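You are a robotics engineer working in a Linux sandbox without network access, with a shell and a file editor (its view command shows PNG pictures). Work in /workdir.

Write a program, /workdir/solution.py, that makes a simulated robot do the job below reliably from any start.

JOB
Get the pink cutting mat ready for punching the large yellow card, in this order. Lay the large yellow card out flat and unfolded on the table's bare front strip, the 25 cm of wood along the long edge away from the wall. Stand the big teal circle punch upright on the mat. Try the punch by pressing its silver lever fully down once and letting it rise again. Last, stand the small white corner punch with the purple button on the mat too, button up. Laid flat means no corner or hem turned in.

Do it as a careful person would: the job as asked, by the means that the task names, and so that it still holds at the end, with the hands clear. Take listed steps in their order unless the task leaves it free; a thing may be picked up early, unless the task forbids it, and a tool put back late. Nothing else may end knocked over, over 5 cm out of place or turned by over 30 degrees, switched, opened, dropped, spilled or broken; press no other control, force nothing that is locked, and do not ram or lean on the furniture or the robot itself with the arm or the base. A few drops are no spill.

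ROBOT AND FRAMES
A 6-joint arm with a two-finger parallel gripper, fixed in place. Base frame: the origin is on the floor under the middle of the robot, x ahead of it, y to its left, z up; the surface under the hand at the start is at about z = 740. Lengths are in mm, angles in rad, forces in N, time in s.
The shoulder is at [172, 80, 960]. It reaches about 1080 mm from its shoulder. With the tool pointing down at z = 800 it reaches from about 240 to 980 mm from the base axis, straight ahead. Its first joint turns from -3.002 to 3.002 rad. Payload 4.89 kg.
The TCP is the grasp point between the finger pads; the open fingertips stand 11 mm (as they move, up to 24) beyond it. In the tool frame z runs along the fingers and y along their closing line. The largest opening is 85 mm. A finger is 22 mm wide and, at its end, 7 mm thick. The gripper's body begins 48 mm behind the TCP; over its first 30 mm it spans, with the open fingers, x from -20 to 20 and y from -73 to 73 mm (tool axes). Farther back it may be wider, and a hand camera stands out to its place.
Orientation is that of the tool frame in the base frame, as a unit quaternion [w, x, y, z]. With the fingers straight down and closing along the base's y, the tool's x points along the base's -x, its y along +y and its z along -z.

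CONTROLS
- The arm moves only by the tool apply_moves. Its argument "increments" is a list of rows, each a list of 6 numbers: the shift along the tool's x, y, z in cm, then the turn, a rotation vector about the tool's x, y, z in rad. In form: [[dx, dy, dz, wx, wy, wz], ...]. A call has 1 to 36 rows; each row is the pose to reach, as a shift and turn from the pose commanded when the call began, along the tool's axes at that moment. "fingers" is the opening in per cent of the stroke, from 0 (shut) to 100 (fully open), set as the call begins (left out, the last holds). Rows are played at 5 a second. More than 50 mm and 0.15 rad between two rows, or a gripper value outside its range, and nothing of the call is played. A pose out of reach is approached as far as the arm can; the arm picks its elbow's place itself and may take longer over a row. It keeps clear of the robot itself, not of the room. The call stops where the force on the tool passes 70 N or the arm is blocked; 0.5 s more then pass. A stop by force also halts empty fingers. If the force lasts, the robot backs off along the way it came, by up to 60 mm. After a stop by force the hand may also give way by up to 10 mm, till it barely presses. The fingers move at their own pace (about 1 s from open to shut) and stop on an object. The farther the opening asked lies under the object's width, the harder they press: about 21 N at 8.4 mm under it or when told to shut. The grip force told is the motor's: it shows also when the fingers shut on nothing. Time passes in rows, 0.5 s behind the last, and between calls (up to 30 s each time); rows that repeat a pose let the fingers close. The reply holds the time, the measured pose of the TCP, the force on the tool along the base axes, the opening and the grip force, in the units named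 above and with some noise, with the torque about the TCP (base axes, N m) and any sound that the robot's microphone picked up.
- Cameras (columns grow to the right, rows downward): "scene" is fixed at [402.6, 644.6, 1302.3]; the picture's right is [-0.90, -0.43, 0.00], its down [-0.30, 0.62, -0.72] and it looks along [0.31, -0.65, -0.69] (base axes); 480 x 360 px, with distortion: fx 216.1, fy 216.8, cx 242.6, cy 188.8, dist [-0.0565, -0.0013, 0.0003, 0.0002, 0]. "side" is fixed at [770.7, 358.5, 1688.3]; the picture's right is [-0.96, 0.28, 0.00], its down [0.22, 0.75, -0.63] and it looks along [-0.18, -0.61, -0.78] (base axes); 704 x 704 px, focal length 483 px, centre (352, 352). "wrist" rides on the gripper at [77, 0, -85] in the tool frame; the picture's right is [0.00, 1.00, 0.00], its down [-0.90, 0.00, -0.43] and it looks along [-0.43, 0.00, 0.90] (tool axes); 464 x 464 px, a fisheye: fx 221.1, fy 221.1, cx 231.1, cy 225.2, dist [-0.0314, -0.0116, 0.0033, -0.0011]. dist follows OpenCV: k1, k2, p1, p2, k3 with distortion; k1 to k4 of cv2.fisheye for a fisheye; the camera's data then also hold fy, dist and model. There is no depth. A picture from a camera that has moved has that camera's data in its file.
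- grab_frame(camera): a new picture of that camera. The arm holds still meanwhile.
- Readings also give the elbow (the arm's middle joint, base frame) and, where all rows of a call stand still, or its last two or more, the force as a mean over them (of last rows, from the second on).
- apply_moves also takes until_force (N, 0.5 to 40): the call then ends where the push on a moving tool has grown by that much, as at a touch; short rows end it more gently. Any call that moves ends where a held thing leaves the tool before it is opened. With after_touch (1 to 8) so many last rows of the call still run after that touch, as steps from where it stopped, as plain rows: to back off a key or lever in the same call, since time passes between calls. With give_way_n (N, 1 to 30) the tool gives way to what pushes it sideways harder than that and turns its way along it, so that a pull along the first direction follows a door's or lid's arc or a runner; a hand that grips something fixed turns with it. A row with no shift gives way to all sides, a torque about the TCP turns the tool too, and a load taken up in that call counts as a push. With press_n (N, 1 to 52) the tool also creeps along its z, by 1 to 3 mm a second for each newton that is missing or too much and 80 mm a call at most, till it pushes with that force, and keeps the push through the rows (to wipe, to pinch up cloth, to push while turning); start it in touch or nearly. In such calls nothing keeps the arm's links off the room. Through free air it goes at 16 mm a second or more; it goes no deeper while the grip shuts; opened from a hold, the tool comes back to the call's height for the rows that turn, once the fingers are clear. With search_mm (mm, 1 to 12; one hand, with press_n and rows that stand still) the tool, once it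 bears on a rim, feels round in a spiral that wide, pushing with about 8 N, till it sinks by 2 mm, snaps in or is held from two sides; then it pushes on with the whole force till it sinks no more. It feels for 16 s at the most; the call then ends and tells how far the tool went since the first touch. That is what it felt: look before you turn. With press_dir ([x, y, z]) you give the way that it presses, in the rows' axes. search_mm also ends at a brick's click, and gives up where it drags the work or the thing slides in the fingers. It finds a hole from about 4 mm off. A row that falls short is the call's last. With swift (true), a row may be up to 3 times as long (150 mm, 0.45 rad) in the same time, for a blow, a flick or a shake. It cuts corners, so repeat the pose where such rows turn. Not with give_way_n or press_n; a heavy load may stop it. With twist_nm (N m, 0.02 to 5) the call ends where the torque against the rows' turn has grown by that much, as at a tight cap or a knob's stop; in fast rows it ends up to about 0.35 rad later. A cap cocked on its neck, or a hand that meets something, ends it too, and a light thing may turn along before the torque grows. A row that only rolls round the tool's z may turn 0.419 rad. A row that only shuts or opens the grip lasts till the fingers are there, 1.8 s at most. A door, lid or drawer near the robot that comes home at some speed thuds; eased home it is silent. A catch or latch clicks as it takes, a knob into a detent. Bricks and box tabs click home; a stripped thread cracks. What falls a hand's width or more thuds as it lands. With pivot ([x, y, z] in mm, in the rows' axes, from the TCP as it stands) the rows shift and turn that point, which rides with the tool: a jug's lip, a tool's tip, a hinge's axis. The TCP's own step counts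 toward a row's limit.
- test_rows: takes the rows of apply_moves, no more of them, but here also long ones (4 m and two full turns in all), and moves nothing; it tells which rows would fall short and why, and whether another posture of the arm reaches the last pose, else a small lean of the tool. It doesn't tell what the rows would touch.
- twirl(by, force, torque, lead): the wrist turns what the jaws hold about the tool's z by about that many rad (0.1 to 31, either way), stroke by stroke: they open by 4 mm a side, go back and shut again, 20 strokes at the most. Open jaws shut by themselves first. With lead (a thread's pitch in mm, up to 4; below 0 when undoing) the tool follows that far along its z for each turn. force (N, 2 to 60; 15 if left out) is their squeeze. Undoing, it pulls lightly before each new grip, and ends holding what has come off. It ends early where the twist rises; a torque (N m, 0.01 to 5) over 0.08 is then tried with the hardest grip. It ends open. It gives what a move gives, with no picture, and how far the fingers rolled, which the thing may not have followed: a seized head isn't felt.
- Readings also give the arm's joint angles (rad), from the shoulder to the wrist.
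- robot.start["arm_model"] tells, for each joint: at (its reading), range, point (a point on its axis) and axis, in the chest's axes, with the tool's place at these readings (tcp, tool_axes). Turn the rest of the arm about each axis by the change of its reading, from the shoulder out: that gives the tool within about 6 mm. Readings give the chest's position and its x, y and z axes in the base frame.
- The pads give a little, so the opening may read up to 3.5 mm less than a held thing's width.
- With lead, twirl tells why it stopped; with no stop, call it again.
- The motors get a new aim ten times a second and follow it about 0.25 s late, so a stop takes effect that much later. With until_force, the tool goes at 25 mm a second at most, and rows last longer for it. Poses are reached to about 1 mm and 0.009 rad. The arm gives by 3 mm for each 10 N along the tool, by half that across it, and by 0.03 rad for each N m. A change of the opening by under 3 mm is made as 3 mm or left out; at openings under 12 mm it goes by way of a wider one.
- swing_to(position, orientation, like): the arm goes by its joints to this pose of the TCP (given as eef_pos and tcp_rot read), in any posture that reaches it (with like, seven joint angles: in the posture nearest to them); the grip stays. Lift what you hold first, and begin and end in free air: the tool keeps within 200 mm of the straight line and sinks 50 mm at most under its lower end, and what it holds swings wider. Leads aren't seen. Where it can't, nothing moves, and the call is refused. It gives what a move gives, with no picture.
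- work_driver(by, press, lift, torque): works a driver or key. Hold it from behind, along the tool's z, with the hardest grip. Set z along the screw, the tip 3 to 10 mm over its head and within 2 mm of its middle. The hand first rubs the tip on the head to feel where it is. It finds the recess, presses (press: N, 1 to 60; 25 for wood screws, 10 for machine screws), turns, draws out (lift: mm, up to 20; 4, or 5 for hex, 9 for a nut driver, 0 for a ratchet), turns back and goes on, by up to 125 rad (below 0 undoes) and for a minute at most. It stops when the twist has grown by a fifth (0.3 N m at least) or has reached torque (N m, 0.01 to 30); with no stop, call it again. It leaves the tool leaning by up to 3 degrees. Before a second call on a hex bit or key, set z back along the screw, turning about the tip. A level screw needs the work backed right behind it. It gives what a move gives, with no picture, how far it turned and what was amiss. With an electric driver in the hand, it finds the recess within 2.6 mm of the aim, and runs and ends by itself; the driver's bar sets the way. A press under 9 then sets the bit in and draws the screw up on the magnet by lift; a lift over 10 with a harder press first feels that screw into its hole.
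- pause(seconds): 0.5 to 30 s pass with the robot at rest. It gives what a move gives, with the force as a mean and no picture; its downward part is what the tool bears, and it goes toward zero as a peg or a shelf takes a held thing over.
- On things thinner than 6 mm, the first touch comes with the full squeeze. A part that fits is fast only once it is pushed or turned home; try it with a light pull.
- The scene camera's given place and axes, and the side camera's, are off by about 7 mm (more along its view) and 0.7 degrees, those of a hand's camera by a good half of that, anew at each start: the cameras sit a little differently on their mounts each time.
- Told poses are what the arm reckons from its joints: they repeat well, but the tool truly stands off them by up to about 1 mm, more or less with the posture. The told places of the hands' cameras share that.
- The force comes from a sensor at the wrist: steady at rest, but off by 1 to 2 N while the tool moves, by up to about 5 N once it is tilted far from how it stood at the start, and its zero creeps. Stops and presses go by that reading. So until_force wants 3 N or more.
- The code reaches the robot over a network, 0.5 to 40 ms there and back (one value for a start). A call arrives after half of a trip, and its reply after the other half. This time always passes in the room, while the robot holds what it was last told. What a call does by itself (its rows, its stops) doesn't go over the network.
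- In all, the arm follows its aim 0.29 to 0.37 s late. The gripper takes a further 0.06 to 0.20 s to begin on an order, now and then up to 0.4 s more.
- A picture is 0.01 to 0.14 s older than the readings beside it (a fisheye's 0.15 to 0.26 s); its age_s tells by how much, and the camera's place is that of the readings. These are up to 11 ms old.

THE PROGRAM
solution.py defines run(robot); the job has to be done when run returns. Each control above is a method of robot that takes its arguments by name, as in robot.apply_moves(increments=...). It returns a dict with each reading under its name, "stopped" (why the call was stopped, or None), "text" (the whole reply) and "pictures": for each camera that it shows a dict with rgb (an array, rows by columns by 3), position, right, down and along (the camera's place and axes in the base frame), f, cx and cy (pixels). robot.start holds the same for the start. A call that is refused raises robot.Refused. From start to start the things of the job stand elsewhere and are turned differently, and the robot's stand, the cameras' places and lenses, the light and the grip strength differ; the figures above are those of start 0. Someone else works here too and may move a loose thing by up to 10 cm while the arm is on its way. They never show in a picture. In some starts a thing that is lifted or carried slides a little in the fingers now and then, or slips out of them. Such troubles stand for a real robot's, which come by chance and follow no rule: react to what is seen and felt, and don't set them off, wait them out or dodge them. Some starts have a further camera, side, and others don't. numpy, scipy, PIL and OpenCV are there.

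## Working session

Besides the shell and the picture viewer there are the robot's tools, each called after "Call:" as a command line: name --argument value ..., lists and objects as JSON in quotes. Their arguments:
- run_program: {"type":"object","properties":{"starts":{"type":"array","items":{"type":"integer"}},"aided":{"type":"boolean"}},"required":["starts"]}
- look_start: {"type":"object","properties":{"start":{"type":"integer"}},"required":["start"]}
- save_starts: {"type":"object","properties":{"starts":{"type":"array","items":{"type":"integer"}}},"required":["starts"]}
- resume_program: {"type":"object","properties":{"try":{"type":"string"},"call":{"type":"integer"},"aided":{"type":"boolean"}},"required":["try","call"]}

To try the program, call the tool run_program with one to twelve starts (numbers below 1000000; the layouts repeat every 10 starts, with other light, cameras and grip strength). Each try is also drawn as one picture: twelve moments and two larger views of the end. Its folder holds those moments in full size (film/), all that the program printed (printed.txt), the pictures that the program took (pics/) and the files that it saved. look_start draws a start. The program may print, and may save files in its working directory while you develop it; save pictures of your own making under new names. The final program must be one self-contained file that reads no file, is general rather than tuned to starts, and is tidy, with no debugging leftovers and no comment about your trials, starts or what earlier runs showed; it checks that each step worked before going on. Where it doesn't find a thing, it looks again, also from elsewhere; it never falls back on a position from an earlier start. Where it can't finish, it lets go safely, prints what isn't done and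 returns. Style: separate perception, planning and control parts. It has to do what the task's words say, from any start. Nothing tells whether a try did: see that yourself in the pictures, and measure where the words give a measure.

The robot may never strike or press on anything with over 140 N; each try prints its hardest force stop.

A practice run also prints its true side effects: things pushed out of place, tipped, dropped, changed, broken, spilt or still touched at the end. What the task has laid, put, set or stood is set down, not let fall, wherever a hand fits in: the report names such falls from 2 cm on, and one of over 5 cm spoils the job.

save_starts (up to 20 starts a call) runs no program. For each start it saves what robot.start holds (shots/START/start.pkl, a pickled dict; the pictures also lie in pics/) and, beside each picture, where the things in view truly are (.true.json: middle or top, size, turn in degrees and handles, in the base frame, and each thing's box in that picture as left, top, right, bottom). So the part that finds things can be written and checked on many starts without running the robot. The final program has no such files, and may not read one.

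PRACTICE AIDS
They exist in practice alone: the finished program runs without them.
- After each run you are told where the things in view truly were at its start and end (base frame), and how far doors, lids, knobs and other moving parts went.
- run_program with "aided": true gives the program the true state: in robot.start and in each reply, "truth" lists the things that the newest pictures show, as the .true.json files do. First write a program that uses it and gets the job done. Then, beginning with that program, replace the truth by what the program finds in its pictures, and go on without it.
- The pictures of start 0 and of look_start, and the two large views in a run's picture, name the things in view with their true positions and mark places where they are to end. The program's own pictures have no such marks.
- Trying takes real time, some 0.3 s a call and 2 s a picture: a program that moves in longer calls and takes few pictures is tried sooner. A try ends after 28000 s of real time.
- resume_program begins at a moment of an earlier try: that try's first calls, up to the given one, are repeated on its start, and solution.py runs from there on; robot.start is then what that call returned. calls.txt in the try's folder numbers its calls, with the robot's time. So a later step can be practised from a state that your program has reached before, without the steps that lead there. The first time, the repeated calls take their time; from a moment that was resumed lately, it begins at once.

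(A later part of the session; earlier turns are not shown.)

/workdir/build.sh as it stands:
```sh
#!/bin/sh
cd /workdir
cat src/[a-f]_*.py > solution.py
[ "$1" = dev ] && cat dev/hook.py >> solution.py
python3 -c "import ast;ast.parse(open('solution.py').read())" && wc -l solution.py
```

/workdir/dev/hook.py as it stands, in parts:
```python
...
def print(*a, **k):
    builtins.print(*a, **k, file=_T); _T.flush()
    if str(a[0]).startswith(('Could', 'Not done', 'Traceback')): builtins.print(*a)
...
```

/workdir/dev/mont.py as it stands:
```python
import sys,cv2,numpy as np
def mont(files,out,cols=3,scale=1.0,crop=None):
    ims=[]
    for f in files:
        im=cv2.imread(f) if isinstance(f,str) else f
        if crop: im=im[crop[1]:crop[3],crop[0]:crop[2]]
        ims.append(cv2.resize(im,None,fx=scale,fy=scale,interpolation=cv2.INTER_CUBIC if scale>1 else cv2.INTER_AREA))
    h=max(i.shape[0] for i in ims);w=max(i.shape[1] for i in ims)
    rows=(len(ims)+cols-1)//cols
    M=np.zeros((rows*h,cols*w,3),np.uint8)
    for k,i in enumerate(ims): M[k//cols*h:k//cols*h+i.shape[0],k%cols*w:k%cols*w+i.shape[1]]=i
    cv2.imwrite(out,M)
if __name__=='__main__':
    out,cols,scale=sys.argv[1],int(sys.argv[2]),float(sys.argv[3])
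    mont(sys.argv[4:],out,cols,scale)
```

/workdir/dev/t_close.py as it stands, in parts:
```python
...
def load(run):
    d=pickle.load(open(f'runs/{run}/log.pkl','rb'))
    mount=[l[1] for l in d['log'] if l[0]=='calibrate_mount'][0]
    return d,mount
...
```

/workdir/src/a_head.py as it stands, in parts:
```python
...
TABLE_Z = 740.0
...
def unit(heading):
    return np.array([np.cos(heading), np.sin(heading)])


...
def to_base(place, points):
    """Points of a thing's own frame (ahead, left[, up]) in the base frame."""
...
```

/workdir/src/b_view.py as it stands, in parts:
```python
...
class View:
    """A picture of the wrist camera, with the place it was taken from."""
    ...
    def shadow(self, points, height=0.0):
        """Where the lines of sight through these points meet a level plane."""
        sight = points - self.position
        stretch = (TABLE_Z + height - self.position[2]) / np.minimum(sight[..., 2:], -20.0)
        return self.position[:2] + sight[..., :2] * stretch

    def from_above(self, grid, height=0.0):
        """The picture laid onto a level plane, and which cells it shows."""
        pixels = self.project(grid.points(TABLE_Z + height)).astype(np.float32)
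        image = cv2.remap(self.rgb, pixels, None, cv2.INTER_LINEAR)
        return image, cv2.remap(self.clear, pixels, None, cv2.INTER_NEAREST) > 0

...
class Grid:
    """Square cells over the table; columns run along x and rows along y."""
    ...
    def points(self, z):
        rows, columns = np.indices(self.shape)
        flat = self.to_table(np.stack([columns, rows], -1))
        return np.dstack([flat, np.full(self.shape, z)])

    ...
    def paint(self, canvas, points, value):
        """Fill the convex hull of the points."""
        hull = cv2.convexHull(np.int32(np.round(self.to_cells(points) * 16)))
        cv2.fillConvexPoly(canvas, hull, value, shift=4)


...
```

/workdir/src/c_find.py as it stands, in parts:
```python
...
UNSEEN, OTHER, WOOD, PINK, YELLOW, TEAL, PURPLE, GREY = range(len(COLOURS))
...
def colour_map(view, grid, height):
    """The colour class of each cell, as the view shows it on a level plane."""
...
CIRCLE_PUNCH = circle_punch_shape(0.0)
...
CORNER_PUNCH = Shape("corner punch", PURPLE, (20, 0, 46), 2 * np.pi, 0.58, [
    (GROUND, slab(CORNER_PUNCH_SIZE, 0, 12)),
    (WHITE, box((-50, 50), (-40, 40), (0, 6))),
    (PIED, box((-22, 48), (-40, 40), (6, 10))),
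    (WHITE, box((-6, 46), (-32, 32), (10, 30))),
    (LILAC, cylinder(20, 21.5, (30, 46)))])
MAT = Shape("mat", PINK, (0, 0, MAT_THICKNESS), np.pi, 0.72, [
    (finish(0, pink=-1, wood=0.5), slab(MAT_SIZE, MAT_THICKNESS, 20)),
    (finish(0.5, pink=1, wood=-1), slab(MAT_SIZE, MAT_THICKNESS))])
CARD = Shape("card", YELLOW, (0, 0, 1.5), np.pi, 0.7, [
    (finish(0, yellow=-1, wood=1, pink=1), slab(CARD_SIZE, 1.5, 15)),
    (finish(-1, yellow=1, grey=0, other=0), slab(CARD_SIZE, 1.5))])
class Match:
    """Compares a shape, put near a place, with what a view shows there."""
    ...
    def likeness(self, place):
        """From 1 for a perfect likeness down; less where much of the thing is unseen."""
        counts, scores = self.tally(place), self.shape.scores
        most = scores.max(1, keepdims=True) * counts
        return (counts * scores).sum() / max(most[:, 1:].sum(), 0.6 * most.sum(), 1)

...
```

```bash
cd /workdir && cat src/f_job.py dev/hook.py dev/show.py dev/t_close.py dev/t_reg.py dev/tr.sh dev/ed.py; ls runs | tail -30
```

```text
# ----------------------------------------------------------------------------
# The job
# ----------------------------------------------------------------------------

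class Hold:
    """How a thing is picked up."""

    def __init__(self, shape, grasps, opening, gaps, weight, lift):
        self.shape, self.grasps, self.opening = shape, grasps, opening
        self.gaps, self.weight, self.lift = gaps, weight, lift

    def grips(self, arm):
        return self.gaps[0] < arm.gap < self.gaps[1]

    def bears(self, arm, unladen):
        return self.grips(arm) and unladen[2] - arm.force[2] > self.weight - 4


CIRCLE_PUNCH_HOLD = Hold(CIRCLE_PUNCH, circle_punch_grasps, opening=75, gaps=(20, 38), weight=13.5, lift=40)
CORNER_PUNCH_HOLD = Hold(CORNER_PUNCH, corner_punch_grasps, opening=100, gaps=(47, 60), weight=2.0, lift=19)
STAND_OFFS = (110, 55, 0)
CARD_TOUCH_Z = TABLE_Z + 1.0 + fingertip_reach(85)
LEVER_DOWN_Z = TABLE_Z + MAT_THICKNESS + on_lever(0, 0, 7, LEVER_RAISED)[2] + fingertip_reach(0)


def persist(done, attempt, complaint):
    """Repeat an attempt until a fresh look shows that it has worked."""
    for _ in range(TRIES):
        attempt()
        if done():
            return
    raise Trouble(complaint)


class Job:
    def __init__(self, robot):
        self.arm = Arm(robot)
        self.scout = Scout(self.arm)
        self.edge = None
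        self.unladen = None         # the force on the hand without the thing that it holds
        self.strip_cleared = False

    # Reaching and carrying

    def approach(self, shape, choices, opening):
        """Bring the fingers to a thing, looking on the way in; gives its place and their pose."""
        arm, scout = self.arm, self.scout
        place = scout.locate(shape)
        arm.grip(opening)
        for _ in range(TRIES):
            pose = next((pose for pose in choices(place) if arm.can_reach(
                [backed(pose, STAND_OFFS[0]), pose, raised(pose, 35)])), None)
            if pose is None:
                raise Trouble(f"the {shape.name} is out of reach")
            arm.travel(backed(pose, STAND_OFFS[0]))
            for stand_off in STAND_OFFS[1:]:
                seen = scout.spot(shape, [scout.look()])
                if seen is None or distance(seen, place) + 60 * abs(seen[2] - place[2]) > 12:
                    break
                place, pose = seen, carried(pose, place, seen)
                if not arm.move(backed(pose, stand_off), 25.0, until_force=TOUCH):
                    break
            else:
                if is_still_at(shape, scout.look(), place):
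                    return place, pose
            arm.move(backed(pose, STAND_OFFS[0]), SLOW)
            seen = scout.spot(shape, [scout.look()])
            place = scout.locate(shape) if seen is None else seen
        raise Trouble(f"the fingers don't get to the {shape.name}")

    def relocate(self, hold, way):
        """Carry a thing low over the table along a way, or as far as it stays in the fingers."""
        arm = self.arm
        place, pose = self.approach(hold.shape, hold.grasps, hold.opening)
        places = way(place, pose)
        self.unladen = arm.weigh()
        arm.grip(0)
        if hold.grips(arm):
            aloft = raised(pose, hold.lift)
            arm.move(aloft, 25.0)
            self.carry(hold, [carried(aloft, place, goal) * [1, 1, 1, 1, 1, 0] for goal in places])
            self.scout.last_seen[hold.shape] = carried_place(place, pose, arm.pose)
            if hold.grips(arm):
                arm.lower(pose[2] - 4, self.unladen)
        self.unladen = None
        arm.grip(hold.opening)
        arm.move(backed(arm.pose, STAND_OFFS[0]), SLOW)

    def carry(self, hold, poses):
        arm = self.arm
        for goal in poses:
            for stage in np.linspace(arm.pose, goal, int(distance(arm.pose, goal) / 70) + 2)[1:]:
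                if not hold.bears(arm, self.unladen) or not arm.move(stage, 25.0, until_force=6):
                    return

    # The card

    def lay_card(self):
        persist(self.card_is_laid, self.slide_card, "it doesn't get onto the strip")

    def card_is_laid(self):
        return lies_on_strip(self.scout.locate(CARD), self.edge)

    def slide_card(self):
        arm, scout = self.arm, self.scout
        views = scout.survey()
        mat = scout.spot(MAT, views)
        if mat is None:
            mat = scout.locate(MAT)
        if self.edge is None:
            self.edge = scout.front_edge(views, mat)
        surveyed = scout.last_seen.get(CARD)
        card, pose = self.approach(CARD, card_touches, 100)
        clutter = Clutter(views, mat, card if surveyed is None else surveyed)
        room, way = next(((room, way) for room, way in card_ways(card, self.edge, mat, clutter)
                          if arm.can_reach([carried(pose, card, place) for place in way])), (0, None))
        if room < LEAST_ROOM and not self.strip_cleared:
            self.strip_cleared = True
            self.relocate(CORNER_PUNCH_HOLD, lambda place, _: [spot_aside(place, self.edge, mat, clutter)])
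        elif way is not None:
            self.drag_card(card, way)

    def drag_card(self, card, way):
        """Press the card lightly with both fingertips and lead it along the way while it follows."""
        arm = self.arm
        arm.move(raised(arm.pose, CARD_TOUCH_Z - arm.pose[2]), 60.0)
        pose = arm.pose
        halfway = (card + way[0]) / 2
        for place in (card, halfway, *way):
            arrived = arm.move(carried(pose, card, place), SLOW, press_n=5)
            seen = self.scout.spot(CARD, [self.scout.look()])
            if not arrived or seen is None or distance(seen, place) > 15:
                break
        arm.move(raised(arm.pose, 30), SLOW)

    # The circle punch

    def stand_circle_punch(self):
        persist(self.circle_punch_stands, self.carry_circle_punch, "it doesn't get onto the mat")

    def circle_punch_stands(self):
        punch = self.scout.locate(CIRCLE_PUNCH)
        return stands_on_mat(punch, CIRCLE_PUNCH_SIZE, self.scout.locate(MAT))

    def carry_circle_punch(self):
        mat, clutter = self.scout.inspect_mat()
        self.relocate(CIRCLE_PUNCH_HOLD, lambda punch, pose: dogleg(
            punch, spot_for_circle_punch(pose, punch, mat, clutter), self.edge[2]))

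    def try_circle_punch(self):
        if not any(self.press_lever() for _ in range(3)):
            raise Trouble("the fingers miss the lever")
        punch = self.scout.locate(CIRCLE_PUNCH)
        if not lever_is_up(self.scout.look_from(lookouts_over(punch)[1]), punch):
            raise Trouble("the lever hasn't risen again")

    def press_lever(self):
        """Press the lever down to its stop and let it rise; False if the fingers missed it."""
        arm = self.arm
        punch, pose = self.approach(CIRCLE_PUNCH, lambda place: [raised(lever_stroke(place)[0], 8)], 40)
        arm.grip(0)
        stroke = lever_stroke(punch, pose[3])
        met_stop = arm.push_down(stroke, LEVER_DOWN_Z)
        lowest = arm.pose[2]
        arm.play([at_height(stroke, z) for z in np.arange(min(lowest, stroke[0, 2]), stroke[0, 2] + 5, 4)])
        arm.move(raised(stroke[0], 40), SLOW)
        arm.grip(100)
        if met_stop and lowest > LEVER_DOWN_Z + 4:
            raise Trouble("the lever jams before it is fully down")
        return met_stop

    # The corner punch

    def stand_corner_punch(self):
        persist(self.corner_punch_stands, self.carry_corner_punch, "it doesn't get onto the mat")

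    def corner_punch_stands(self):
        punch = self.scout.locate(CORNER_PUNCH)
        return stands_on_mat(punch, CORNER_PUNCH_SIZE, self.scout.locate(MAT))

    def carry_corner_punch(self):
        mat, clutter = self.scout.inspect_mat()
        self.relocate(CORNER_PUNCH_HOLD, lambda punch, _: dogleg(
            punch, spot_for_corner_punch(punch, mat, clutter), self.edge[2] + np.pi / 2))

    # The end

    def review(self):
        """Put right whatever has been moved since its step."""
        for done, step in ((self.card_is_laid, self.lay_card),
                           (self.circle_punch_stands, self.stand_circle_punch),
                           (self.corner_punch_stands, self.stand_corner_punch)):
            if not done():
                step()

    def withdraw(self):
        """Set down whatever is held, and take the hand clear of everything."""
        arm = self.arm
        if self.unladen is not None:
            arm.lower(arm.pose[2] - 40, self.unladen)
            arm.grip(100)
        if arm.pose[2] < TRAVEL_Z:
            arm.move(backed(arm.pose, TRAVEL_Z - arm.pose[2]), SLOW)


def run(robot):
    job = Job(robot)
    steps = [("lay the yellow card on the front strip", job.lay_card),
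             ("stand the circle punch on the mat", job.stand_circle_punch),
             ("try the circle punch's lever", job.try_circle_punch),
             ("stand the corner punch on the mat", job.stand_corner_punch),
             ("see that everything is still in its place", job.review)]
    for number, (name, step) in enumerate(steps):
        try:
            step()
        except (Trouble, robot.Refused) as trouble:
            print(f"Could not {name}: {trouble}.")
            print("Not done: " + "; ".join(name for name, _ in steps[number:]) + ".")
            break
    job.withdraw()


# ---- development hook ----
import pickle, time, traceback, builtins
_T = open('trace.txt', 'w')
def print(*a, **k):
    builtins.print(*a, **k, file=_T); _T.flush()
    if str(a[0]).startswith(('Could', 'Not done', 'Traceback')): builtins.print(*a)
_run, _find, _best = run, find, best_match
LOG, TRUTH, VIEWS = [], {}, []
NAMES = {'mat': ('cutting mat', 'pink cutting mat'), 'card': ('perforated card',), 'circle punch': ('circle punch',), 'corner punch': ('corner rounder',)}
def _note(rep):
    for t in rep.get('truth', []) or []:
        if t['name'] == 'perforated card' and 'corners' in t and np.mean(t['corners'], 0)[1] > 20: continue
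        TRUTH[t['name']] = t
def _true(shape, T):
    for n in NAMES[shape.name]:
        if n in T:
            t = T[n]
            if shape.name == 'card':
                c = np.array(t['corners'])[:, :2]; d = c[1] - c[0]
                if np.linalg.norm(d) > 175: d = c[2] - c[1]
                return np.array([*c.mean(0), np.arctan2(d[1], d[0])])
            if 'centre' not in t: continue
            return np.array([*t['centre'][:2], 0 if shape.name == 'mat' else np.radians(t['yaw'] + 90)])
def find(shape, views, guess=None):
    res = [_best(shape, v, guess) for v in views]
    k = int(np.argmax([r[0] for r in res])); q, p = res[k]
    t = _true(shape, views[k].truth)
    err = '' if t is None or p is None else 'err %.1f %.1f %.1f' % (*to_own(t, p), np.degrees(wrap(p[2] - t[2], shape.period)))
    print('   find %-12s v%d q%.2f %s %s' % (shape.name, views[k].n, q, None if p is None else np.r_[p[:2], np.degrees(p[2])].round(1), err))
    LOG.append(('find', shape.name, [v.n for v in views], guess, q, p))
    return p if q > shape.least else None
class Spy:
    def __init__(s, r): s.r = r; s.start = r.start; s.Refused = r.Refused; s.n = 0; _note(r.start)
    def __getattr__(s, name):
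        f = getattr(s.r, name)
        def call(**kw):
            rep = f(**kw); s.n += 1; _note(rep)
            if name in ('apply_moves', 'pause'):
                extra = {k: v for k, v in kw.items() if k != 'increments'}
                odd = [k for k in rep if k not in ('stopped', 'text', 'clock', 'eef_pos', 'tcp_rot', 'force', 'torque', 'finger_gap', 'finger_force', 'joint angles', 'elbow', "joints allow a turn about the tool's z of", 'mean force', 'pictures', 'truth', 'chest position', 'chest axes', 'mean torque') and not k.startswith('stopped in')]
                if extra or rep['stopped'] or odd:
                    print(s.n, 't%.0f' % rep['clock'], name[:5], extra, rep['eef_pos'], 'F', rep.get('mean force', rep['force']), 'T', rep['torque'], 'gap', rep['finger_gap'], (rep['stopped'] or '')[:90], {k: rep[k] for k in odd} or '')
            elif name == 'test_rows' and 'would fall short' in rep: print(s.n, 'test_rows', str(rep['would fall short'])[:150])
            return rep
        return call
_look = Scout.look
def look(self):
    v = _look(self); v.n = len(VIEWS); v.truth = dict(TRUTH)
    VIEWS.append(dict(pic=v.picture, pose=self.arm.pose, gap=self.arm.gap, truth=v.truth, call=self.arm.robot.n)); return v
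Scout.look = look
def _traced(name, show=lambda r: r):
    f = globals()[name]
    def g(*a, **k):
        r = f(*a, **k); print('  ', name, show(r)); LOG.append((name, r)); return r
    globals()[name] = g
np.set_printoptions(precision=2, suppress=True, linewidth=200)
for _n in ('calibrate_mount', 'find_front_edge', 'spot_aside', 'spot_for_circle_punch', 'spot_for_corner_punch', 'lever_is_up', 'is_still_at'): _traced(_n)
_traced('card_ways', lambda r: r[0])
def _step(name):
    f = getattr(Job, name)
    def g(self, *a, **k):
        print('==', name, 'call', self.arm.robot.n); r = f(self, *a, **k)
        if r is not None: print('  ->', name, r)
        return r
    setattr(Job, name, g)
for _n in ('slide_card', 'drag_card', 'approach', 'carry_circle_punch', 'try_circle_punch', 'carry_corner_punch', 'review', 'card_is_laid', 'circle_punch_stands', 'corner_punch_stands'): _step(_n)
_play = Arm.play
_push = Arm.push_down
def push_down(self, stroke, bottom):
    tr = []
    def play(s, poses, **o): _play(s, poses, **o); tr.append((round(s.pose[2], 1), round(s.force[2], 1)))
    Arm.play = play
    try: r = _push(self, stroke, bottom)
    finally: Arm.play = _play
    print('   push', r, 'bottom', bottom, [(float(a), float(b)) for a, b in tr]); return r
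Arm.push_down = push_down
def run(robot):
    t = time.process_time()
    try: _run(Spy(robot))
    except Exception: traceback.print_exc(); print(traceback.format_exc())
    print('cpu %.0f s, views %d' % (time.process_time() - t, len(VIEWS)))
    pickle.dump(dict(views=VIEWS, log=LOG), open('log.pkl', 'wb'))
import sys,pickle,cv2;sys.path.insert(0,'dev')
from mont import mont
d=pickle.load(open(sys.argv[1]+'/log.pkl','rb'))['views']
ims=[]
for k in map(int,sys.argv[4:]):
    im=d[k]['pic']['rgb'][:,:,::-1].copy(); cv2.putText(im,str(k),(5,20),0,0.7,(255,255,255),2); ims.append(im)
    t=d[k]['truth'].get('perforated card')
    if t: print(k,t.get('corners'),d[k]['pose'].round(1))
mont(ims,'m.png',int(sys.argv[2]),float(sys.argv[3]))
import sys,pickle; sys.path.insert(0,'.')
from solution import *
np.set_printoptions(precision=2,suppress=True,linewidth=200)
def load(run):
    d=pickle.load(open(f'runs/{run}/log.pkl','rb'))
    mount=[l[1] for l in d['log'] if l[0]=='calibrate_mount'][0]
    return d,mount
if __name__=='__main__':
  for run,k in (('010_start5',33),('010_start9',19),('010_start8',19),('010_start8',28),('010_start8',34)):
    d,m=load(run); v=d['views'][k]; V=View(v['pic'],v['pose'],v['gap'],m)
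    t=v['truth']['circle punch']; p=np.array([*t['centre'][:2],np.radians(t['yaw']+90)])
    M=Match(CIRCLE_PUNCH,V,p,1.5)
    print(run,k,'along',np.array([M.likeness(np.array([*to_base(p,[a,0]),p[2]])) for a in (-80,-60,-40,-20,-10,0,10,20,40,60,80)]),'across',np.array([M.likeness(np.array([*to_base(p,[0,a]),p[2]])) for a in (-20,-10,-5,5,10,20)]))
import sys,glob; sys.path.insert(0,'dev')
from t_close import *
src=open('dev/hook.py').read()
exec(src[src.index('NAMES ='):src.index('def _note')]); exec(src[src.index('def _true'):src.index('def find(')])
SH={s.name:s for s in (MAT,CARD,CIRCLE_PUNCH,CORNER_PUNCH)}
Q={}
for run in sys.argv[1:]:
    run=run.split('/')[-1]; d,m=load(run); Vs={}
    for l in d['log']:
        if l[0]!='find': continue
        _,name,ks,guess,q0,p0=l; sh=SH[name]
        for k in ks:
            v=d['views'][k]
            if k not in Vs: Vs[k]=View(v['pic'],v['pose'],v['gap'],m)
        res=[best_match(sh,Vs[k],guess) for k in ks]; i=int(np.argmax([r[0] for r in res])); q,p=res[i]; k=ks[i]
        t=_true(sh,d['views'][k]['truth'])
        ref=t if t is not None else p0
        if p is None or ref is None: print(run,name,k,q,p); continue
        e=np.array([*to_own(ref,p),np.degrees(wrap(p[2]-ref[2],sh.period))])
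        Q.setdefault(name,[]).append(q)
        if q<sh.least+0.08 or np.hypot(*e[:2])>6 or abs(e[2])>4.5: print(run,name,'v',k,'q %.2f (was %.2f)'%(q,q0),'err',e,'z %.0f'%d['views'][k]['pose'][2])
for n in Q: print(n,np.percentile(Q[n],[0,5,50,100]))
#!/bin/sh
# short digest of a run's trace
for d in "$@"; do echo "#### $d"; grep -E "^== (slide|carry|try|review)|stopped in|heard|False|Could|Traceback|cpu|push |left|slip" $d/trace.txt | grep -v "until_force': 4.0.*stopped in row" | cut -c1-170; done
def sub(f,a,b):
    s=open(f).read(); assert s.count(a)==1,(f,a,s.count(a)); open(f,'w').write(s.replace(a,b))
012_start3
013_start3
014_start3
015_start3
016_start3
017_start3
018_start3
018_start5
018_start8
018_start9
019_start8
020_start9
021_start8
022_start101
022_start102
022_start104
022_start107
022_start3
022_start8
023_start104
024_start210
024_start221
024_start232
024_start243
024_start254
024_start265
024_start276
024_start287
024_start298
024_start309
```

```bash
cd /workdir && python3 dev/show.py runs/024_start210 3 1 12 38 39 && cp m.png m2.png && python3 dev/show.py runs/024_start276 3 1 12 41 42 && python3 -c "
import cv2,numpy as np
a=cv2.imread('m2.png');b=cv2.imread('m.png');cv2.imwrite('m.png',np.vstack([a,b]))"; grep -n "find card" runs/024_start210/trace.txt runs/024_start276/trace.txt
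```

```text
runs/024_start210/trace.txt:4:   find card         v4 q0.96 [ 692.1 -303.6   -2.5] 
runs/024_start210/trace.txt:10:   find card         v5 q0.96 [ 692.5 -302.4   -2.5] 
runs/024_start210/trace.txt:12:   find card         v6 q0.97 [ 693.5 -302.5   -2.2] 
runs/024_start210/trace.txt:14:   find card         v7 q0.98 [ 693.4 -303.5   -2.2] 
runs/024_start210/trace.txt:21:   find card         v9 q0.99 [ 693.5 -303.2   -2.5] 
runs/024_start210/trace.txt:23:   find card         v10 q0.98 [ 649.9 -300.3   -1.1] 
runs/024_start210/trace.txt:25:   find card         v11 q0.99 [ 604.7 -298.4   -0.3] 
runs/024_start210/trace.txt:28:   find card         v12 q0.77 [ 354.8 -259.6   -0.2] 
runs/024_start210/trace.txt:30:   find card         v13 q0.80 [ 353.8 -260.5    0.1] 
runs/024_start210/trace.txt:110:   find card         v38 q0.47 [ 353.9 -260.1    0.2] 
runs/024_start210/trace.txt:111:   find card         v39 q0.60 [ 353.8 -260.5    0.3] 
runs/024_start210/trace.txt:112:   find card         v40 q0.00 [ 353.8 -260.5    0.1] 
runs/024_start210/trace.txt:113:   find card         v41 q0.00 [ 353.8 -260.5    0.1] 
runs/024_start210/trace.txt:114:   find card         v42 q0.17 [ 356.3 -258.     1.6] 
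runs/024_start210/trace.txt:115:   find card         v43 q0.28 [ 353.8 -260.     0.3] 
runs/024_start210/trace.txt:116:   find card         v44 q0.00 [ 353.8 -260.5    0.1] 
runs/024_start210/trace.txt:117:   find card         v45 q0.56 [ 354.8 -260.5    0.6] 
runs/024_start210/trace.txt:118:   find card         v46 q0.69 [ 353.8 -261.5    0.3] 
runs/024_start210/trace.txt:119:   find card         v47 q0.53 [ 352.9 -260.9    0.3] 
runs/024_start276/trace.txt:4:   find card         v4 q0.97 [ 743.2 -304.6   -2.2] 
runs/024_start276/trace.txt:10:   find card         v5 q0.97 [ 744.  -304.8   -2.2] 
runs/024_start276/trace.txt:12:   find card         v6 q0.97 [ 743.8 -304.1   -2. ] 
runs/024_start276/trace.txt:14:   find card         v7 q0.98 [ 743.8 -304.1   -2.2] 
runs/024_start276/trace.txt:21:   find card         v9 q0.98 [ 743.1 -304.2   -2.2] 
runs/024_start276/trace.txt:23:   find card         v10 q0.98 [ 648.4 -312.6   11.2] 
runs/024_start276/trace.txt:25:   find card         v11 q0.98 [ 553.7 -324.5   25.9] 
runs/024_start276/trace.txt:28:   find card         v12 q0.68 [404.3 -98.6  -0.3] 
runs/024_start276/trace.txt:30:   find card         v13 q0.90 [404.5 -99.1  -0.2] 
runs/024_start276/trace.txt:113:   find card         v41 q0.61 [ 404.  -100.    -0.2] 
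runs/024_start276/trace.txt:114:   find card         v42 q0.25 [403.5 -99.5  -0.2] 
runs/024_start276/trace.txt:115:   find card         v43 q0.00 [404.5 -99.1  -0.2] 
runs/024_start276/trace.txt:116:   find card         v44 q0.00 [404.5 -99.1  -0.2] 
runs/024_start276/trace.txt:117:   find card         v45 q0.33 [404.8 -99.4  -0.3] 
runs/024_start276/trace.txt:118:   find card         v46 q0.42 [404.5 -99.1  -0.4] 
runs/024_start276/trace.txt:119:   find card         v47 q0.00 [404.5 -99.1  -0.2] 
runs/024_start276/trace.txt:120:   find card         v48 q0.54 [ 404.9 -100.1   -0.1] 
runs/024_start276/trace.txt:121:   find card         v49 q0.10 [ 430.  -113.2    5.1] 
runs/024_start276/trace.txt:122:   find card         v50 q0.36 [402.  -99.7  -0.6] 
```

View /workdir/m.png

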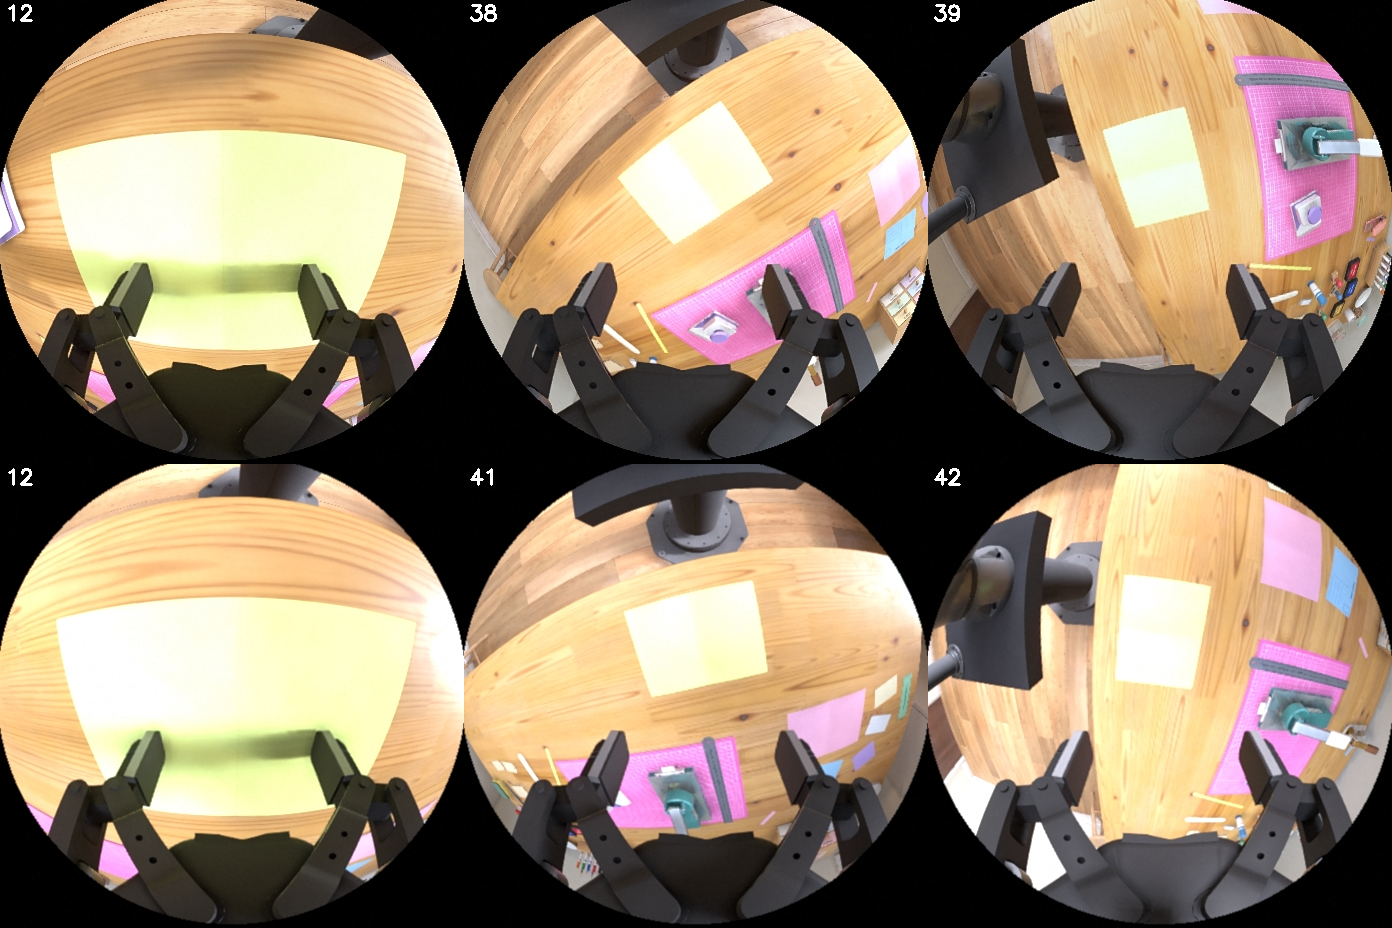

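```bash
cd /workdir && ./build.sh && cat > dev/t_glare.py <<'E'
import sys; sys.path.insert(0,'dev')
from t_close import *
for run,ks,p in (('024_start210',(12,13,38,39,42,43,45,46,47),[353.8,-260.5,0]),('024_start276',(12,13,41,42,45,46,48,49,50),[404.5,-99.1,0])):
    d,m=load(run); p=np.array(p)
    for k in ks:
        v=d['views'][k]; V=View(v['pic'],v['pose'],v['gap'],m)
        g=Grid(p[:2]-[65,90],p[:2]+[65,90],2.0); im,seen=V.from_above(g,1.5)
        c=colour_map(V,g,1.5); px=im[seen]
        if not len(px): continue
        bad=im[seen&(c!=YELLOW)]
        print(run,k,np.bincount(c.ravel(),minlength=8),'bad', np.percentile(bad,[2,50,98],axis=0).astype(int).tolist() if len(bad) else '')
E
python3 dev/t_glare.py
```

```text
989 solution.py
024_start210 12 [2044    0    0    0 2847    0    0 1115] bad [[253, 253, 231], [255, 255, 241], [255, 255, 248]]
024_start210 13 [   0    0    0    0 4353    0    0 1653] bad [[232, 246, 223], [234, 247, 228], [236, 249, 234]]
024_start210 38 [   0    0    0    0 1567    0    0 4439] bad [[253, 253, 230], [255, 255, 245], [255, 255, 255]]
024_start210 39 [   0    0    0    0 2580    0    0 3426] bad [[241, 253, 229], [243, 255, 238], [245, 255, 246]]
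024_start210 42 [4754    0    0    0    0    0    0 1252] bad [[231, 244, 228], [233, 246, 244], [235, 248, 251]]
024_start210 43 [   0    0    0    0    0    0    0 6006] bad [[253, 253, 238], [255, 255, 254], [255, 255, 255]]
024_start210 45 [   0    0    0    0 2286    0    0 3720] bad [[242, 253, 230], [243, 255, 242], [245, 255, 255]]
024_start210 46 [1790    0    0    0 2366    0    0 1850] bad [[242, 253, 230], [243, 255, 241], [245, 255, 251]]
024_start210 47 [3086    0    0    0  614    0    0 2306] bad [[241, 253, 230], [242, 255, 241], [244, 255, 253]]
024_start276 12 [1825    0    0    0 2968    0    0 1213] bad [[253, 253, 231], [255, 255, 252], [255, 255, 255]]
024_start276 13 [2092    0    0    0 3416    0    0  498] bad [[253, 253, 229], [255, 255, 233], [255, 255, 241]]
024_start276 41 [   0    0    0    0 2963    0    0 3043] bad [[253, 253, 230], [255, 255, 241], [255, 255, 255]]
024_start276 42 [   0    0    0    0  668    0    0 5338] bad [[253, 253, 231], [255, 255, 252], [255, 255, 255]]
024_start276 45 [  21    0    0    0  420    0    0 5565] bad [[253, 253, 231], [255, 255, 246], [255, 255, 255]]
024_start276 46 [   0    0    0    0  909    0    0 5097] bad [[253, 253, 230], [255, 255, 241], [255, 255, 255]]
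024_start276 48 [   0    0    0    0 1907    0    0 4099] bad [[253, 253, 230], [255, 255, 238], [255, 255, 255]]
024_start276 50 [   0    0    0    0  763    0    0 5243] bad [[253, 253, 230], [255, 255, 244], [255, 255, 255]]
```

```bash
cd /workdir && sed -n 30,100p runs/024_start243/trace.txt | cut -c1-220; python3 dev/show.py runs/024_start243 3 1 44 45 46
```

```text
   is_still_at True
  -> approach (array([ 374.41, -238.91,   -3.01]), array([ 354.58, -241.47,  772.  ,   -1.44,    0.  ,    0.  ]))
   spot_aside [ 303.   -600.11   -3.01]
44 t72 pause {'seconds': 0.5} [355.1, -241.2, 772.1] F [0.2, 0.34, 0.43] T [-0.09, 0.01, -0.01] gap 85.1  
45 t75 apply {'fingers': 0} [355.0, -241.0, 772.1] F [-0.01, 0.78, 0.97] T [-0.01, 0.07, -0.02] gap 52.1  
47 t80 apply {'until_force': 6} [342.6, -301.3, 790.5] F [0.02, 0.77, -1.28] T [-0.13, 0.03, -0.02] gap 52.1  
48 t84 apply {'until_force': 6} [330.6, -361.6, 790.5] F [-0.2, 0.19, -1.3] T [-0.06, 0.0, -0.02] gap 52.1  
49 t88 apply {'until_force': 6} [318.4, -422.2, 791.0] F [0.1, 0.44, -1.18] T [-0.08, -0.01, -0.02] gap 52.1  
50 t92 apply {'until_force': 6} [307.4, -482.2, 791.0] F [0.02, 0.37, -1.18] T [-0.04, 0.03, -0.01] gap 52.1  
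51 t96 apply {'until_force': 6} [294.4, -542.5, 791.2] F [0.15, 0.52, -1.34] T [-0.09, 0.0, -0.02] gap 52.1  
52 t100 apply {'until_force': 6} [283.2, -602.8, 790.7] F [0.04, 0.62, -1.59] T [-0.06, 0.01, -0.01] gap 52.1  
53 t103 apply {'until_force': 4.0} [284.3, -602.6, 772.8] F [0.0, 0.0, -1.5] T [0.01, 0.0, -0.01] gap 52.1 stopped in row 12: the force on the tool changed by as much as was asked; the commanded po 
54 t104 pause {'seconds': 0.5} [284.4, -602.7, 773.1] F [0.18, 0.07, -1.43] T [-0.03, 0.0, -0.01] gap 52.1  
56 t106 pause {'seconds': 0.5} [284.2, -602.7, 772.6] F [-0.34, 0.42, 1.85] T [0.03, -0.01, -0.01] gap 52.1  
57 t109 apply {'fingers': 100} [283.9, -602.8, 771.8] F [0.17, 0.24, 1.09] T [-0.04, 0.02, 0.0] gap 85.1  
== card_is_laid call 58
   find card         v16 q0.93 [ 643.3 -252.5   -2.1] 
  -> card_is_laid False
== slide_card call 61
   find mat          v21 q0.85 [ 648.7 -250.1   -0.1] 
   find card         v18 q0.96 [ 640.8 -255.4   -2.1] 
   find circle punch v18 q0.74 [967.4 -67.6  92.1] 
   find corner punch v20 q0.75 [ 303.4 -599.7 -173.3] 
   find mat          v21 q0.85 [ 648.7 -250.1   -0.1] 
== approach call 71
   find card         v22 q0.93 [ 641.8 -253.2   -3.7] 
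74 t144 apply {'fingers': 100} [640.9, -255.7, 989.9] F [0.04, 0.04, 0.16] T [0.0, -0.01, -0.02] gap 85.1  
   find card         v23 q0.95 [ 641.4 -252.3   -2.2] 
79 t151 apply {'until_force': 4.0} [642.1, -252.9, 845.0] F [0.08, -0.01, 0.66] T [-0.03, 0.03, -0.01] gap 85.1  
   find card         v24 q0.96 [ 642.6 -254.3   -2.3] 
81 t155 apply {'until_force': 4.0} [642.6, -254.3, 790.1] F [0.08, 0.4, 0.68] T [-0.08, -0.01, 0.0] gap 85.1  
   is_still_at True
  -> approach (array([ 642.56, -254.34,   -0.04]), array([ 642.56, -254.34,  790.  ,   -0.04,    0.  ,    0.  ]))
   card_ways (np.float32(66.0), [array([ 353.  , -250.11,    0.  ]), array([ 303.  , -250.11,    0.  ])])
== drag_card call 83
85 t159 apply {'press_n': 5} [642.7, -254.4, 754.1] F [0.26, 0.12, 5.18] T [0.1, 0.11, 0.01] gap 85.7  
   find card         v26 q0.99 [ 643.1 -252.8   -2.1] 
87 t164 apply {'press_n': 5} [498.1, -252.5, 754.1] F [0.99, -0.07, 4.97] T [-0.03, 0.05, -0.03] gap 85.1  
   find card         v27 q0.98 [ 497.6 -251.    -1.6] 
89 t168 apply {'press_n': 5} [352.8, -251.2, 751.8] F [1.48, 0.28, 5.16] T [0.08, 0.05, -0.03] gap 85.1  
   find card         v28 q0.98 [ 352.4 -248.9    0.3] 
91 t170 apply {'press_n': 5} [303.2, -249.4, 751.7] F [0.7, 0.2, 4.59] T [0.03, -0.06, -0.02] gap 85.1  
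   find card         v29 q0.98 [ 303.3 -247.5    0.3] 
== card_is_laid call 93
   find card         v30 q0.96 [ 302.2 -249.     0.3] 
  -> card_is_laid True
== carry_circle_punch call 96
   find mat          v31 q0.97 [ 648.7 -250.2   -0. ] 
== approach call 101
   find circle punch v34 q0.76 [968.6 -67.4  91. ] 
104 t190 apply {'fingers': 75} [833.1, -58.1, 990.2] F [0.22, -0.13, 0.98] T [-0.05, 0.1, -0.01] gap 64.4  
105 test_rows row 1, 2, 3 (row 1: joint 3 at its end (1 is at the shoulder); short by 20.0 mm and 0.209 rad; no clear posture reaches the last pose from here; it do
   find circle punch v35 q0.77 [962.9 -65.9  92.7] 
110 t200 apply {'until_force': 4.0} [955.0, -78.9, 893.7] F [-0.27, 1.86, 0.9] T [-0.34, 0.01, -0.05] gap 64.4  
   find circle punch v36 q0.85 [962.8 -63.4  92.7] 
112 t204 apply {'until_force': 4.0} [962.8, -53.4, 843.5] F [-0.45, 1.32, 1.04] T [-0.27, -0.02, -0.05] gap 64.4  
   is_still_at True
  -> approach (array([962.8 , -63.44,   1.62]), array([962.32, -53.33, 843.66,   1.62,   0.42,  -0.15]))
   spot_for_circle_punch [ 648.73 -210.21   -0.  ]
114 t205 pause {'seconds': 0.5} [962.8, -53.4, 843.5] F [-0.51, 1.2, 1.13] T [-0.2, -0.04, -0.04] gap 64.4  
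115 t208 apply {'fingers': 0} [963.8, -53.5, 844.1] F [3.62, 1.73, 1.51] T [-0.34, 0.08, -0.08] gap 26.3  
117 t215 apply {'until_force': 6} [899.0, -52.7, 882.5] F [-0.31, 1.58, -12.4] T [-0.32, 0.14, -0.02] gap 25.5  
118 t218 apply {'until_force': 6} [835.8, -53.5, 882.8] F [-0.44, 1.69, -12.52] T [-0.3, 0.0, -0.04] gap 25.5  
119 t222 apply {'until_force': 6} [773.9, -53.7, 882.7] F [-0.54, 1.94, -12.56] T [-0.3, -0.01, -0.04] gap 25.5  
120 t226 apply {'until_force': 6} [711.0, -53.1, 884.4] F [-0.46, 1.73, -12.16] T [-0.29, -0.03, -0.02] gap 25.5  
121 t228 apply {'until_force': 6} [693.9, -53.2, 884.1] F [-0.7, 2.1, -12.5] T [-0.32, -0.1, -0.04] gap 25.5 stopped in row 6: the force on the tool changed by as much as was asked; the commanded pos 
122 t232 apply {'until_force': 4.0} [694.0, -53.5, 860.3] F [-0.38, 1.87, -12.14] T [-0.35, 0.01, 0.01] gap 25.5  
123 t233 apply {'until_force': 4.0} [694.2, -53.7, 854.3] F [-0.7, 2.6, -12.0] T [-0.44, -0.02, -0.05] gap 25.5 stopped in row 6: the force on the tool changed by as much as was asked; the commanded pos 
124 t234 pause {'seconds': 0.5} [694.2, -53.6, 854.4] F [-0.46, 2.39, -12.34] T [-0.4, -0.03, -0.02] gap 25.5  
126 t237 pause {'seconds': 0.5} [694.5, -50.8, 852.4] F [0.72, -0.74, -5.26] T [-0.62, 0.11, 0.03] gap 25.5  
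128 t240 pause {'seconds': 0.5} [694.5, -50.9, 852.3] F [-1.15, 4.64, 0.62] T [-0.24, 0.45, 0.09] gap 25.5  
```

View /workdir/m.png

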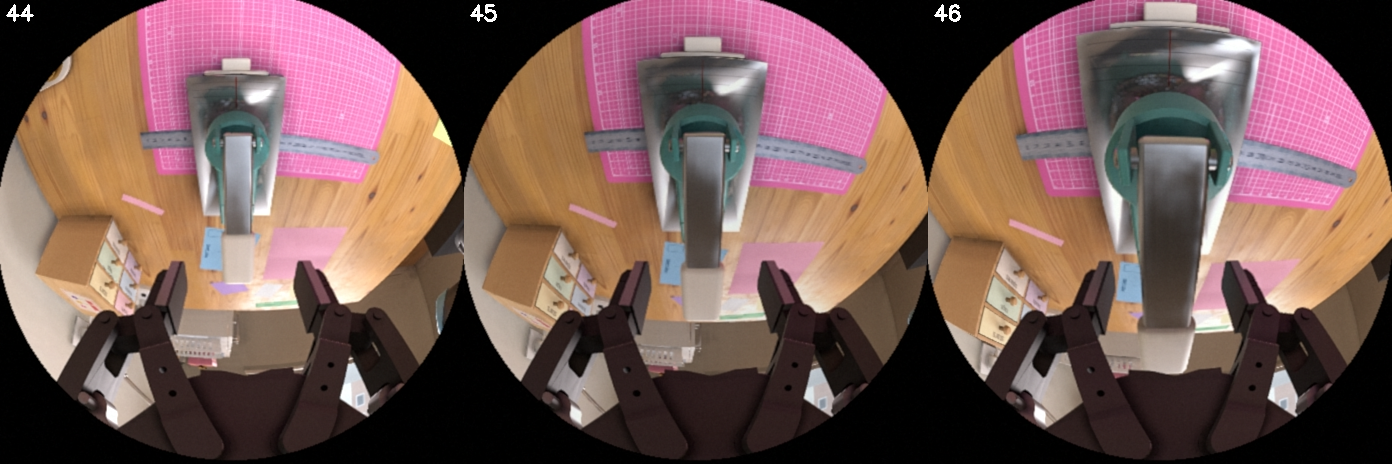

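```bash
cd /workdir && cat > dev/t_still.py <<'E'
import sys,glob; sys.path.insert(0,'dev')
from t_close import *
SH={s.name:s for s in (MAT,CARD,CIRCLE_PUNCH,CORNER_PUNCH)}
def cases(pat):
    for run in sorted(glob.glob(pat)):
        run=run.split('/')[-1]
        try: d,m=load(run)
        except Exception: continue
        last=None
        for l in d['log']:
            if l[0]=='find': last=l
            if l[0]=='is_still_at':
                k=last[2][-1]+1; v=d['views'][k]
                yield run,k,SH[last[1]],View(v['pic'],v['pose'],v['gap'],m),last[5],l[1]
if __name__=='__main__':
  for run,k,sh,V,p,res in cases('runs/02[2-9]*'):
    if sh is CARD: continue
    M=Match(sh,V,p,max(sh.size/80,1.0))
    ar=[M.likeness(np.array([*p[:2]+25*unit(p[2]+a),p[2]])) for a in np.arange(4)*np.pi/2]
    q=M.likeness(p)
    if q<0.62 or q<max(ar)+0.06: print(run,k,sh.name,res,'%.2f'%q,np.array(ar))
E
python3 dev/t_still.py
```

```text
022_start104 20 circle punch True 0.84 [0.72 0.43 0.79 0.48]
024_start221 20 circle punch True 0.90 [0.79 0.52 0.85 0.56]
024_start243 37 circle punch True 0.48 [ 0.49 -0.02  0.22 -0.13]
024_start243 46 circle punch False 0.11 [ 0.07  0.24 -0.02 -0.24]
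024_start243 50 circle punch False 0.13 [ 0.1   0.23 -0.01 -0.24]
024_start243 54 circle punch False 0.20 [ 0.16  0.3   0.05 -0.23]
024_start243 58 circle punch False 0.13 [ 0.1   0.24 -0.01 -0.24]
024_start243 62 circle punch False 0.17 [ 0.13  0.28  0.01 -0.24]
024_start243 66 circle punch False 0.16 [ 0.12  0.25  0.02 -0.25]
024_start243 70 circle punch False 0.23 [ 0.2   0.28  0.07 -0.2 ]
024_start243 74 circle punch False 0.18 [ 0.14  0.28  0.03 -0.22]
024_start276 20 circle punch True 0.91 [0.81 0.53 0.85 0.57]
```

```bash
cd /workdir && cat > dev/t_still2.py <<'E'
import sys,glob; sys.path.insert(0,'dev')
from t_still import *
rng=np.random.default_rng(0)
def tally(M,place,w):
    canvas=np.zeros(M.grid.shape,np.uint8)
    for n,part in enumerate(M.shape.parts,1): M.grid.paint(canvas,M.view.shadow(to_base(place,part),M.height),n)
    P,C=M.shape.scores.shape
    return np.bincount((canvas.astype(int)*C+M.colours).ravel(),w.ravel(),P*C).reshape(P,C)
def like(c,s):
    most=s.max(1,keepdims=True)*c
    return (c*s).sum()/max(most[:,1:].sum(),0.6*most.sum(),1e-9)
def recall(c,sh):
    tell=sh.scores.argmax(1)==sh.colour
    return c[tell,sh.colour].sum()/max(c[tell,1:].sum(),1e-9)
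R={}
for run,k,sh,V,p,res in cases('runs/02[2-9]*'):
    if sh is CARD or (run,k)==('024_start298',-1): continue
    M=Match(sh,V,p,max(sh.size/80,1.0))
    s=M.grid.points(TABLE_Z+M.height)-V.position; w=np.abs(s[...,2])/np.linalg.norm(s,axis=2)**3
    moved=[np.array([*p[:2]+r*unit(a),p[2]]) for r in (30,50,80) for a in np.arange(8)*np.pi/4]
    s2=sh.scores.copy()
    if sh is CIRCLE_PUNCH: s2[-2:]=0
    T=[tally(M,q,w) for q in [p]+moved]; U=[tally(M,q,w*0+1) for q in [p]+moved]
    for name,vals in (('plain',[like(c,sh.scores) for c in U]),('weighted',[like(c,sh.scores) for c in T]),('w nolever',[like(c,s2) for c in T]),('nolever',[like(c,s2) for c in U]),('recall',[recall(c,sh) for c in U])):
        R.setdefault((sh.name,name),[]).append(vals)
for key,v in R.items():
    v=np.array(v); print(key,len(v),'true',np.percentile(v[:,0],[0,10,50,100]),'30:',np.percentile(v[:,1:9],[50,75,90,100]),'50:',np.percentile(v[:,9:17],[50,75,90,100]),'80:',np.percentile(v[:,17:],[50,90,100]))
E
python3 dev/t_still2.py
```

```text
('circle punch', 'plain') 43 true [0.11 0.17 0.89 0.94] 30: [0.25 0.48 0.67 0.86] 50: [0.07 0.21 0.57 0.87] 80: [-0.09  0.44  0.84]
('circle punch', 'weighted') 43 true [0.7  0.71 0.89 0.93] 30: [0.26 0.36 0.6  0.75] 50: [0.12 0.29 0.5  0.69] 80: [-0.1   0.38  0.64]
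('circle punch', 'w nolever') 43 true [0.77 0.78 0.85 0.93] 30: [0.26 0.32 0.5  0.72] 50: [0.2  0.3  0.42 0.65] 80: [-0.07  0.41  0.71]
('circle punch', 'nolever') 43 true [0.66 0.76 0.83 0.88] 30: [0.21 0.28 0.5  0.72] 50: [0.17 0.26 0.42 0.64] 80: [-0.11  0.41  0.75]
('circle punch', 'recall') 43 true [0.53 0.6  0.73 0.78] 30: [0.12 0.17 0.31 0.78] 50: [0.11 0.18 0.25 0.44] 80: [0.01 0.09 0.49]
('corner punch', 'plain') 22 true [0.65 0.66 0.73 0.81] 30: [0.15 0.27 0.31 0.39] 50: [-0.11  0.02  0.06  0.1 ] 80: [-0.31 -0.03  0.02]
('corner punch', 'weighted') 22 true [0.66 0.69 0.74 0.8 ] 30: [0.22 0.32 0.36 0.46] 50: [-0.04  0.06  0.13  0.18] 80: [-0.32 -0.05  0.02]
('corner punch', 'w nolever') 22 true [0.66 0.69 0.74 0.8 ] 30: [0.22 0.32 0.36 0.46] 50: [-0.04  0.06  0.13  0.18] 80: [-0.32 -0.05  0.02]
('corner punch', 'nolever') 22 true [0.65 0.66 0.73 0.81] 30: [0.15 0.27 0.31 0.39] 50: [-0.11  0.02  0.06  0.1 ] 80: [-0.31 -0.03  0.02]
('corner punch', 'recall') 22 true [0.57 0.6  0.62 0.67] 30: [0.33 0.43 0.46 0.51] 50: [0.12 0.34 0.58 0.76] 80: [0.01 0.69 0.79]
```

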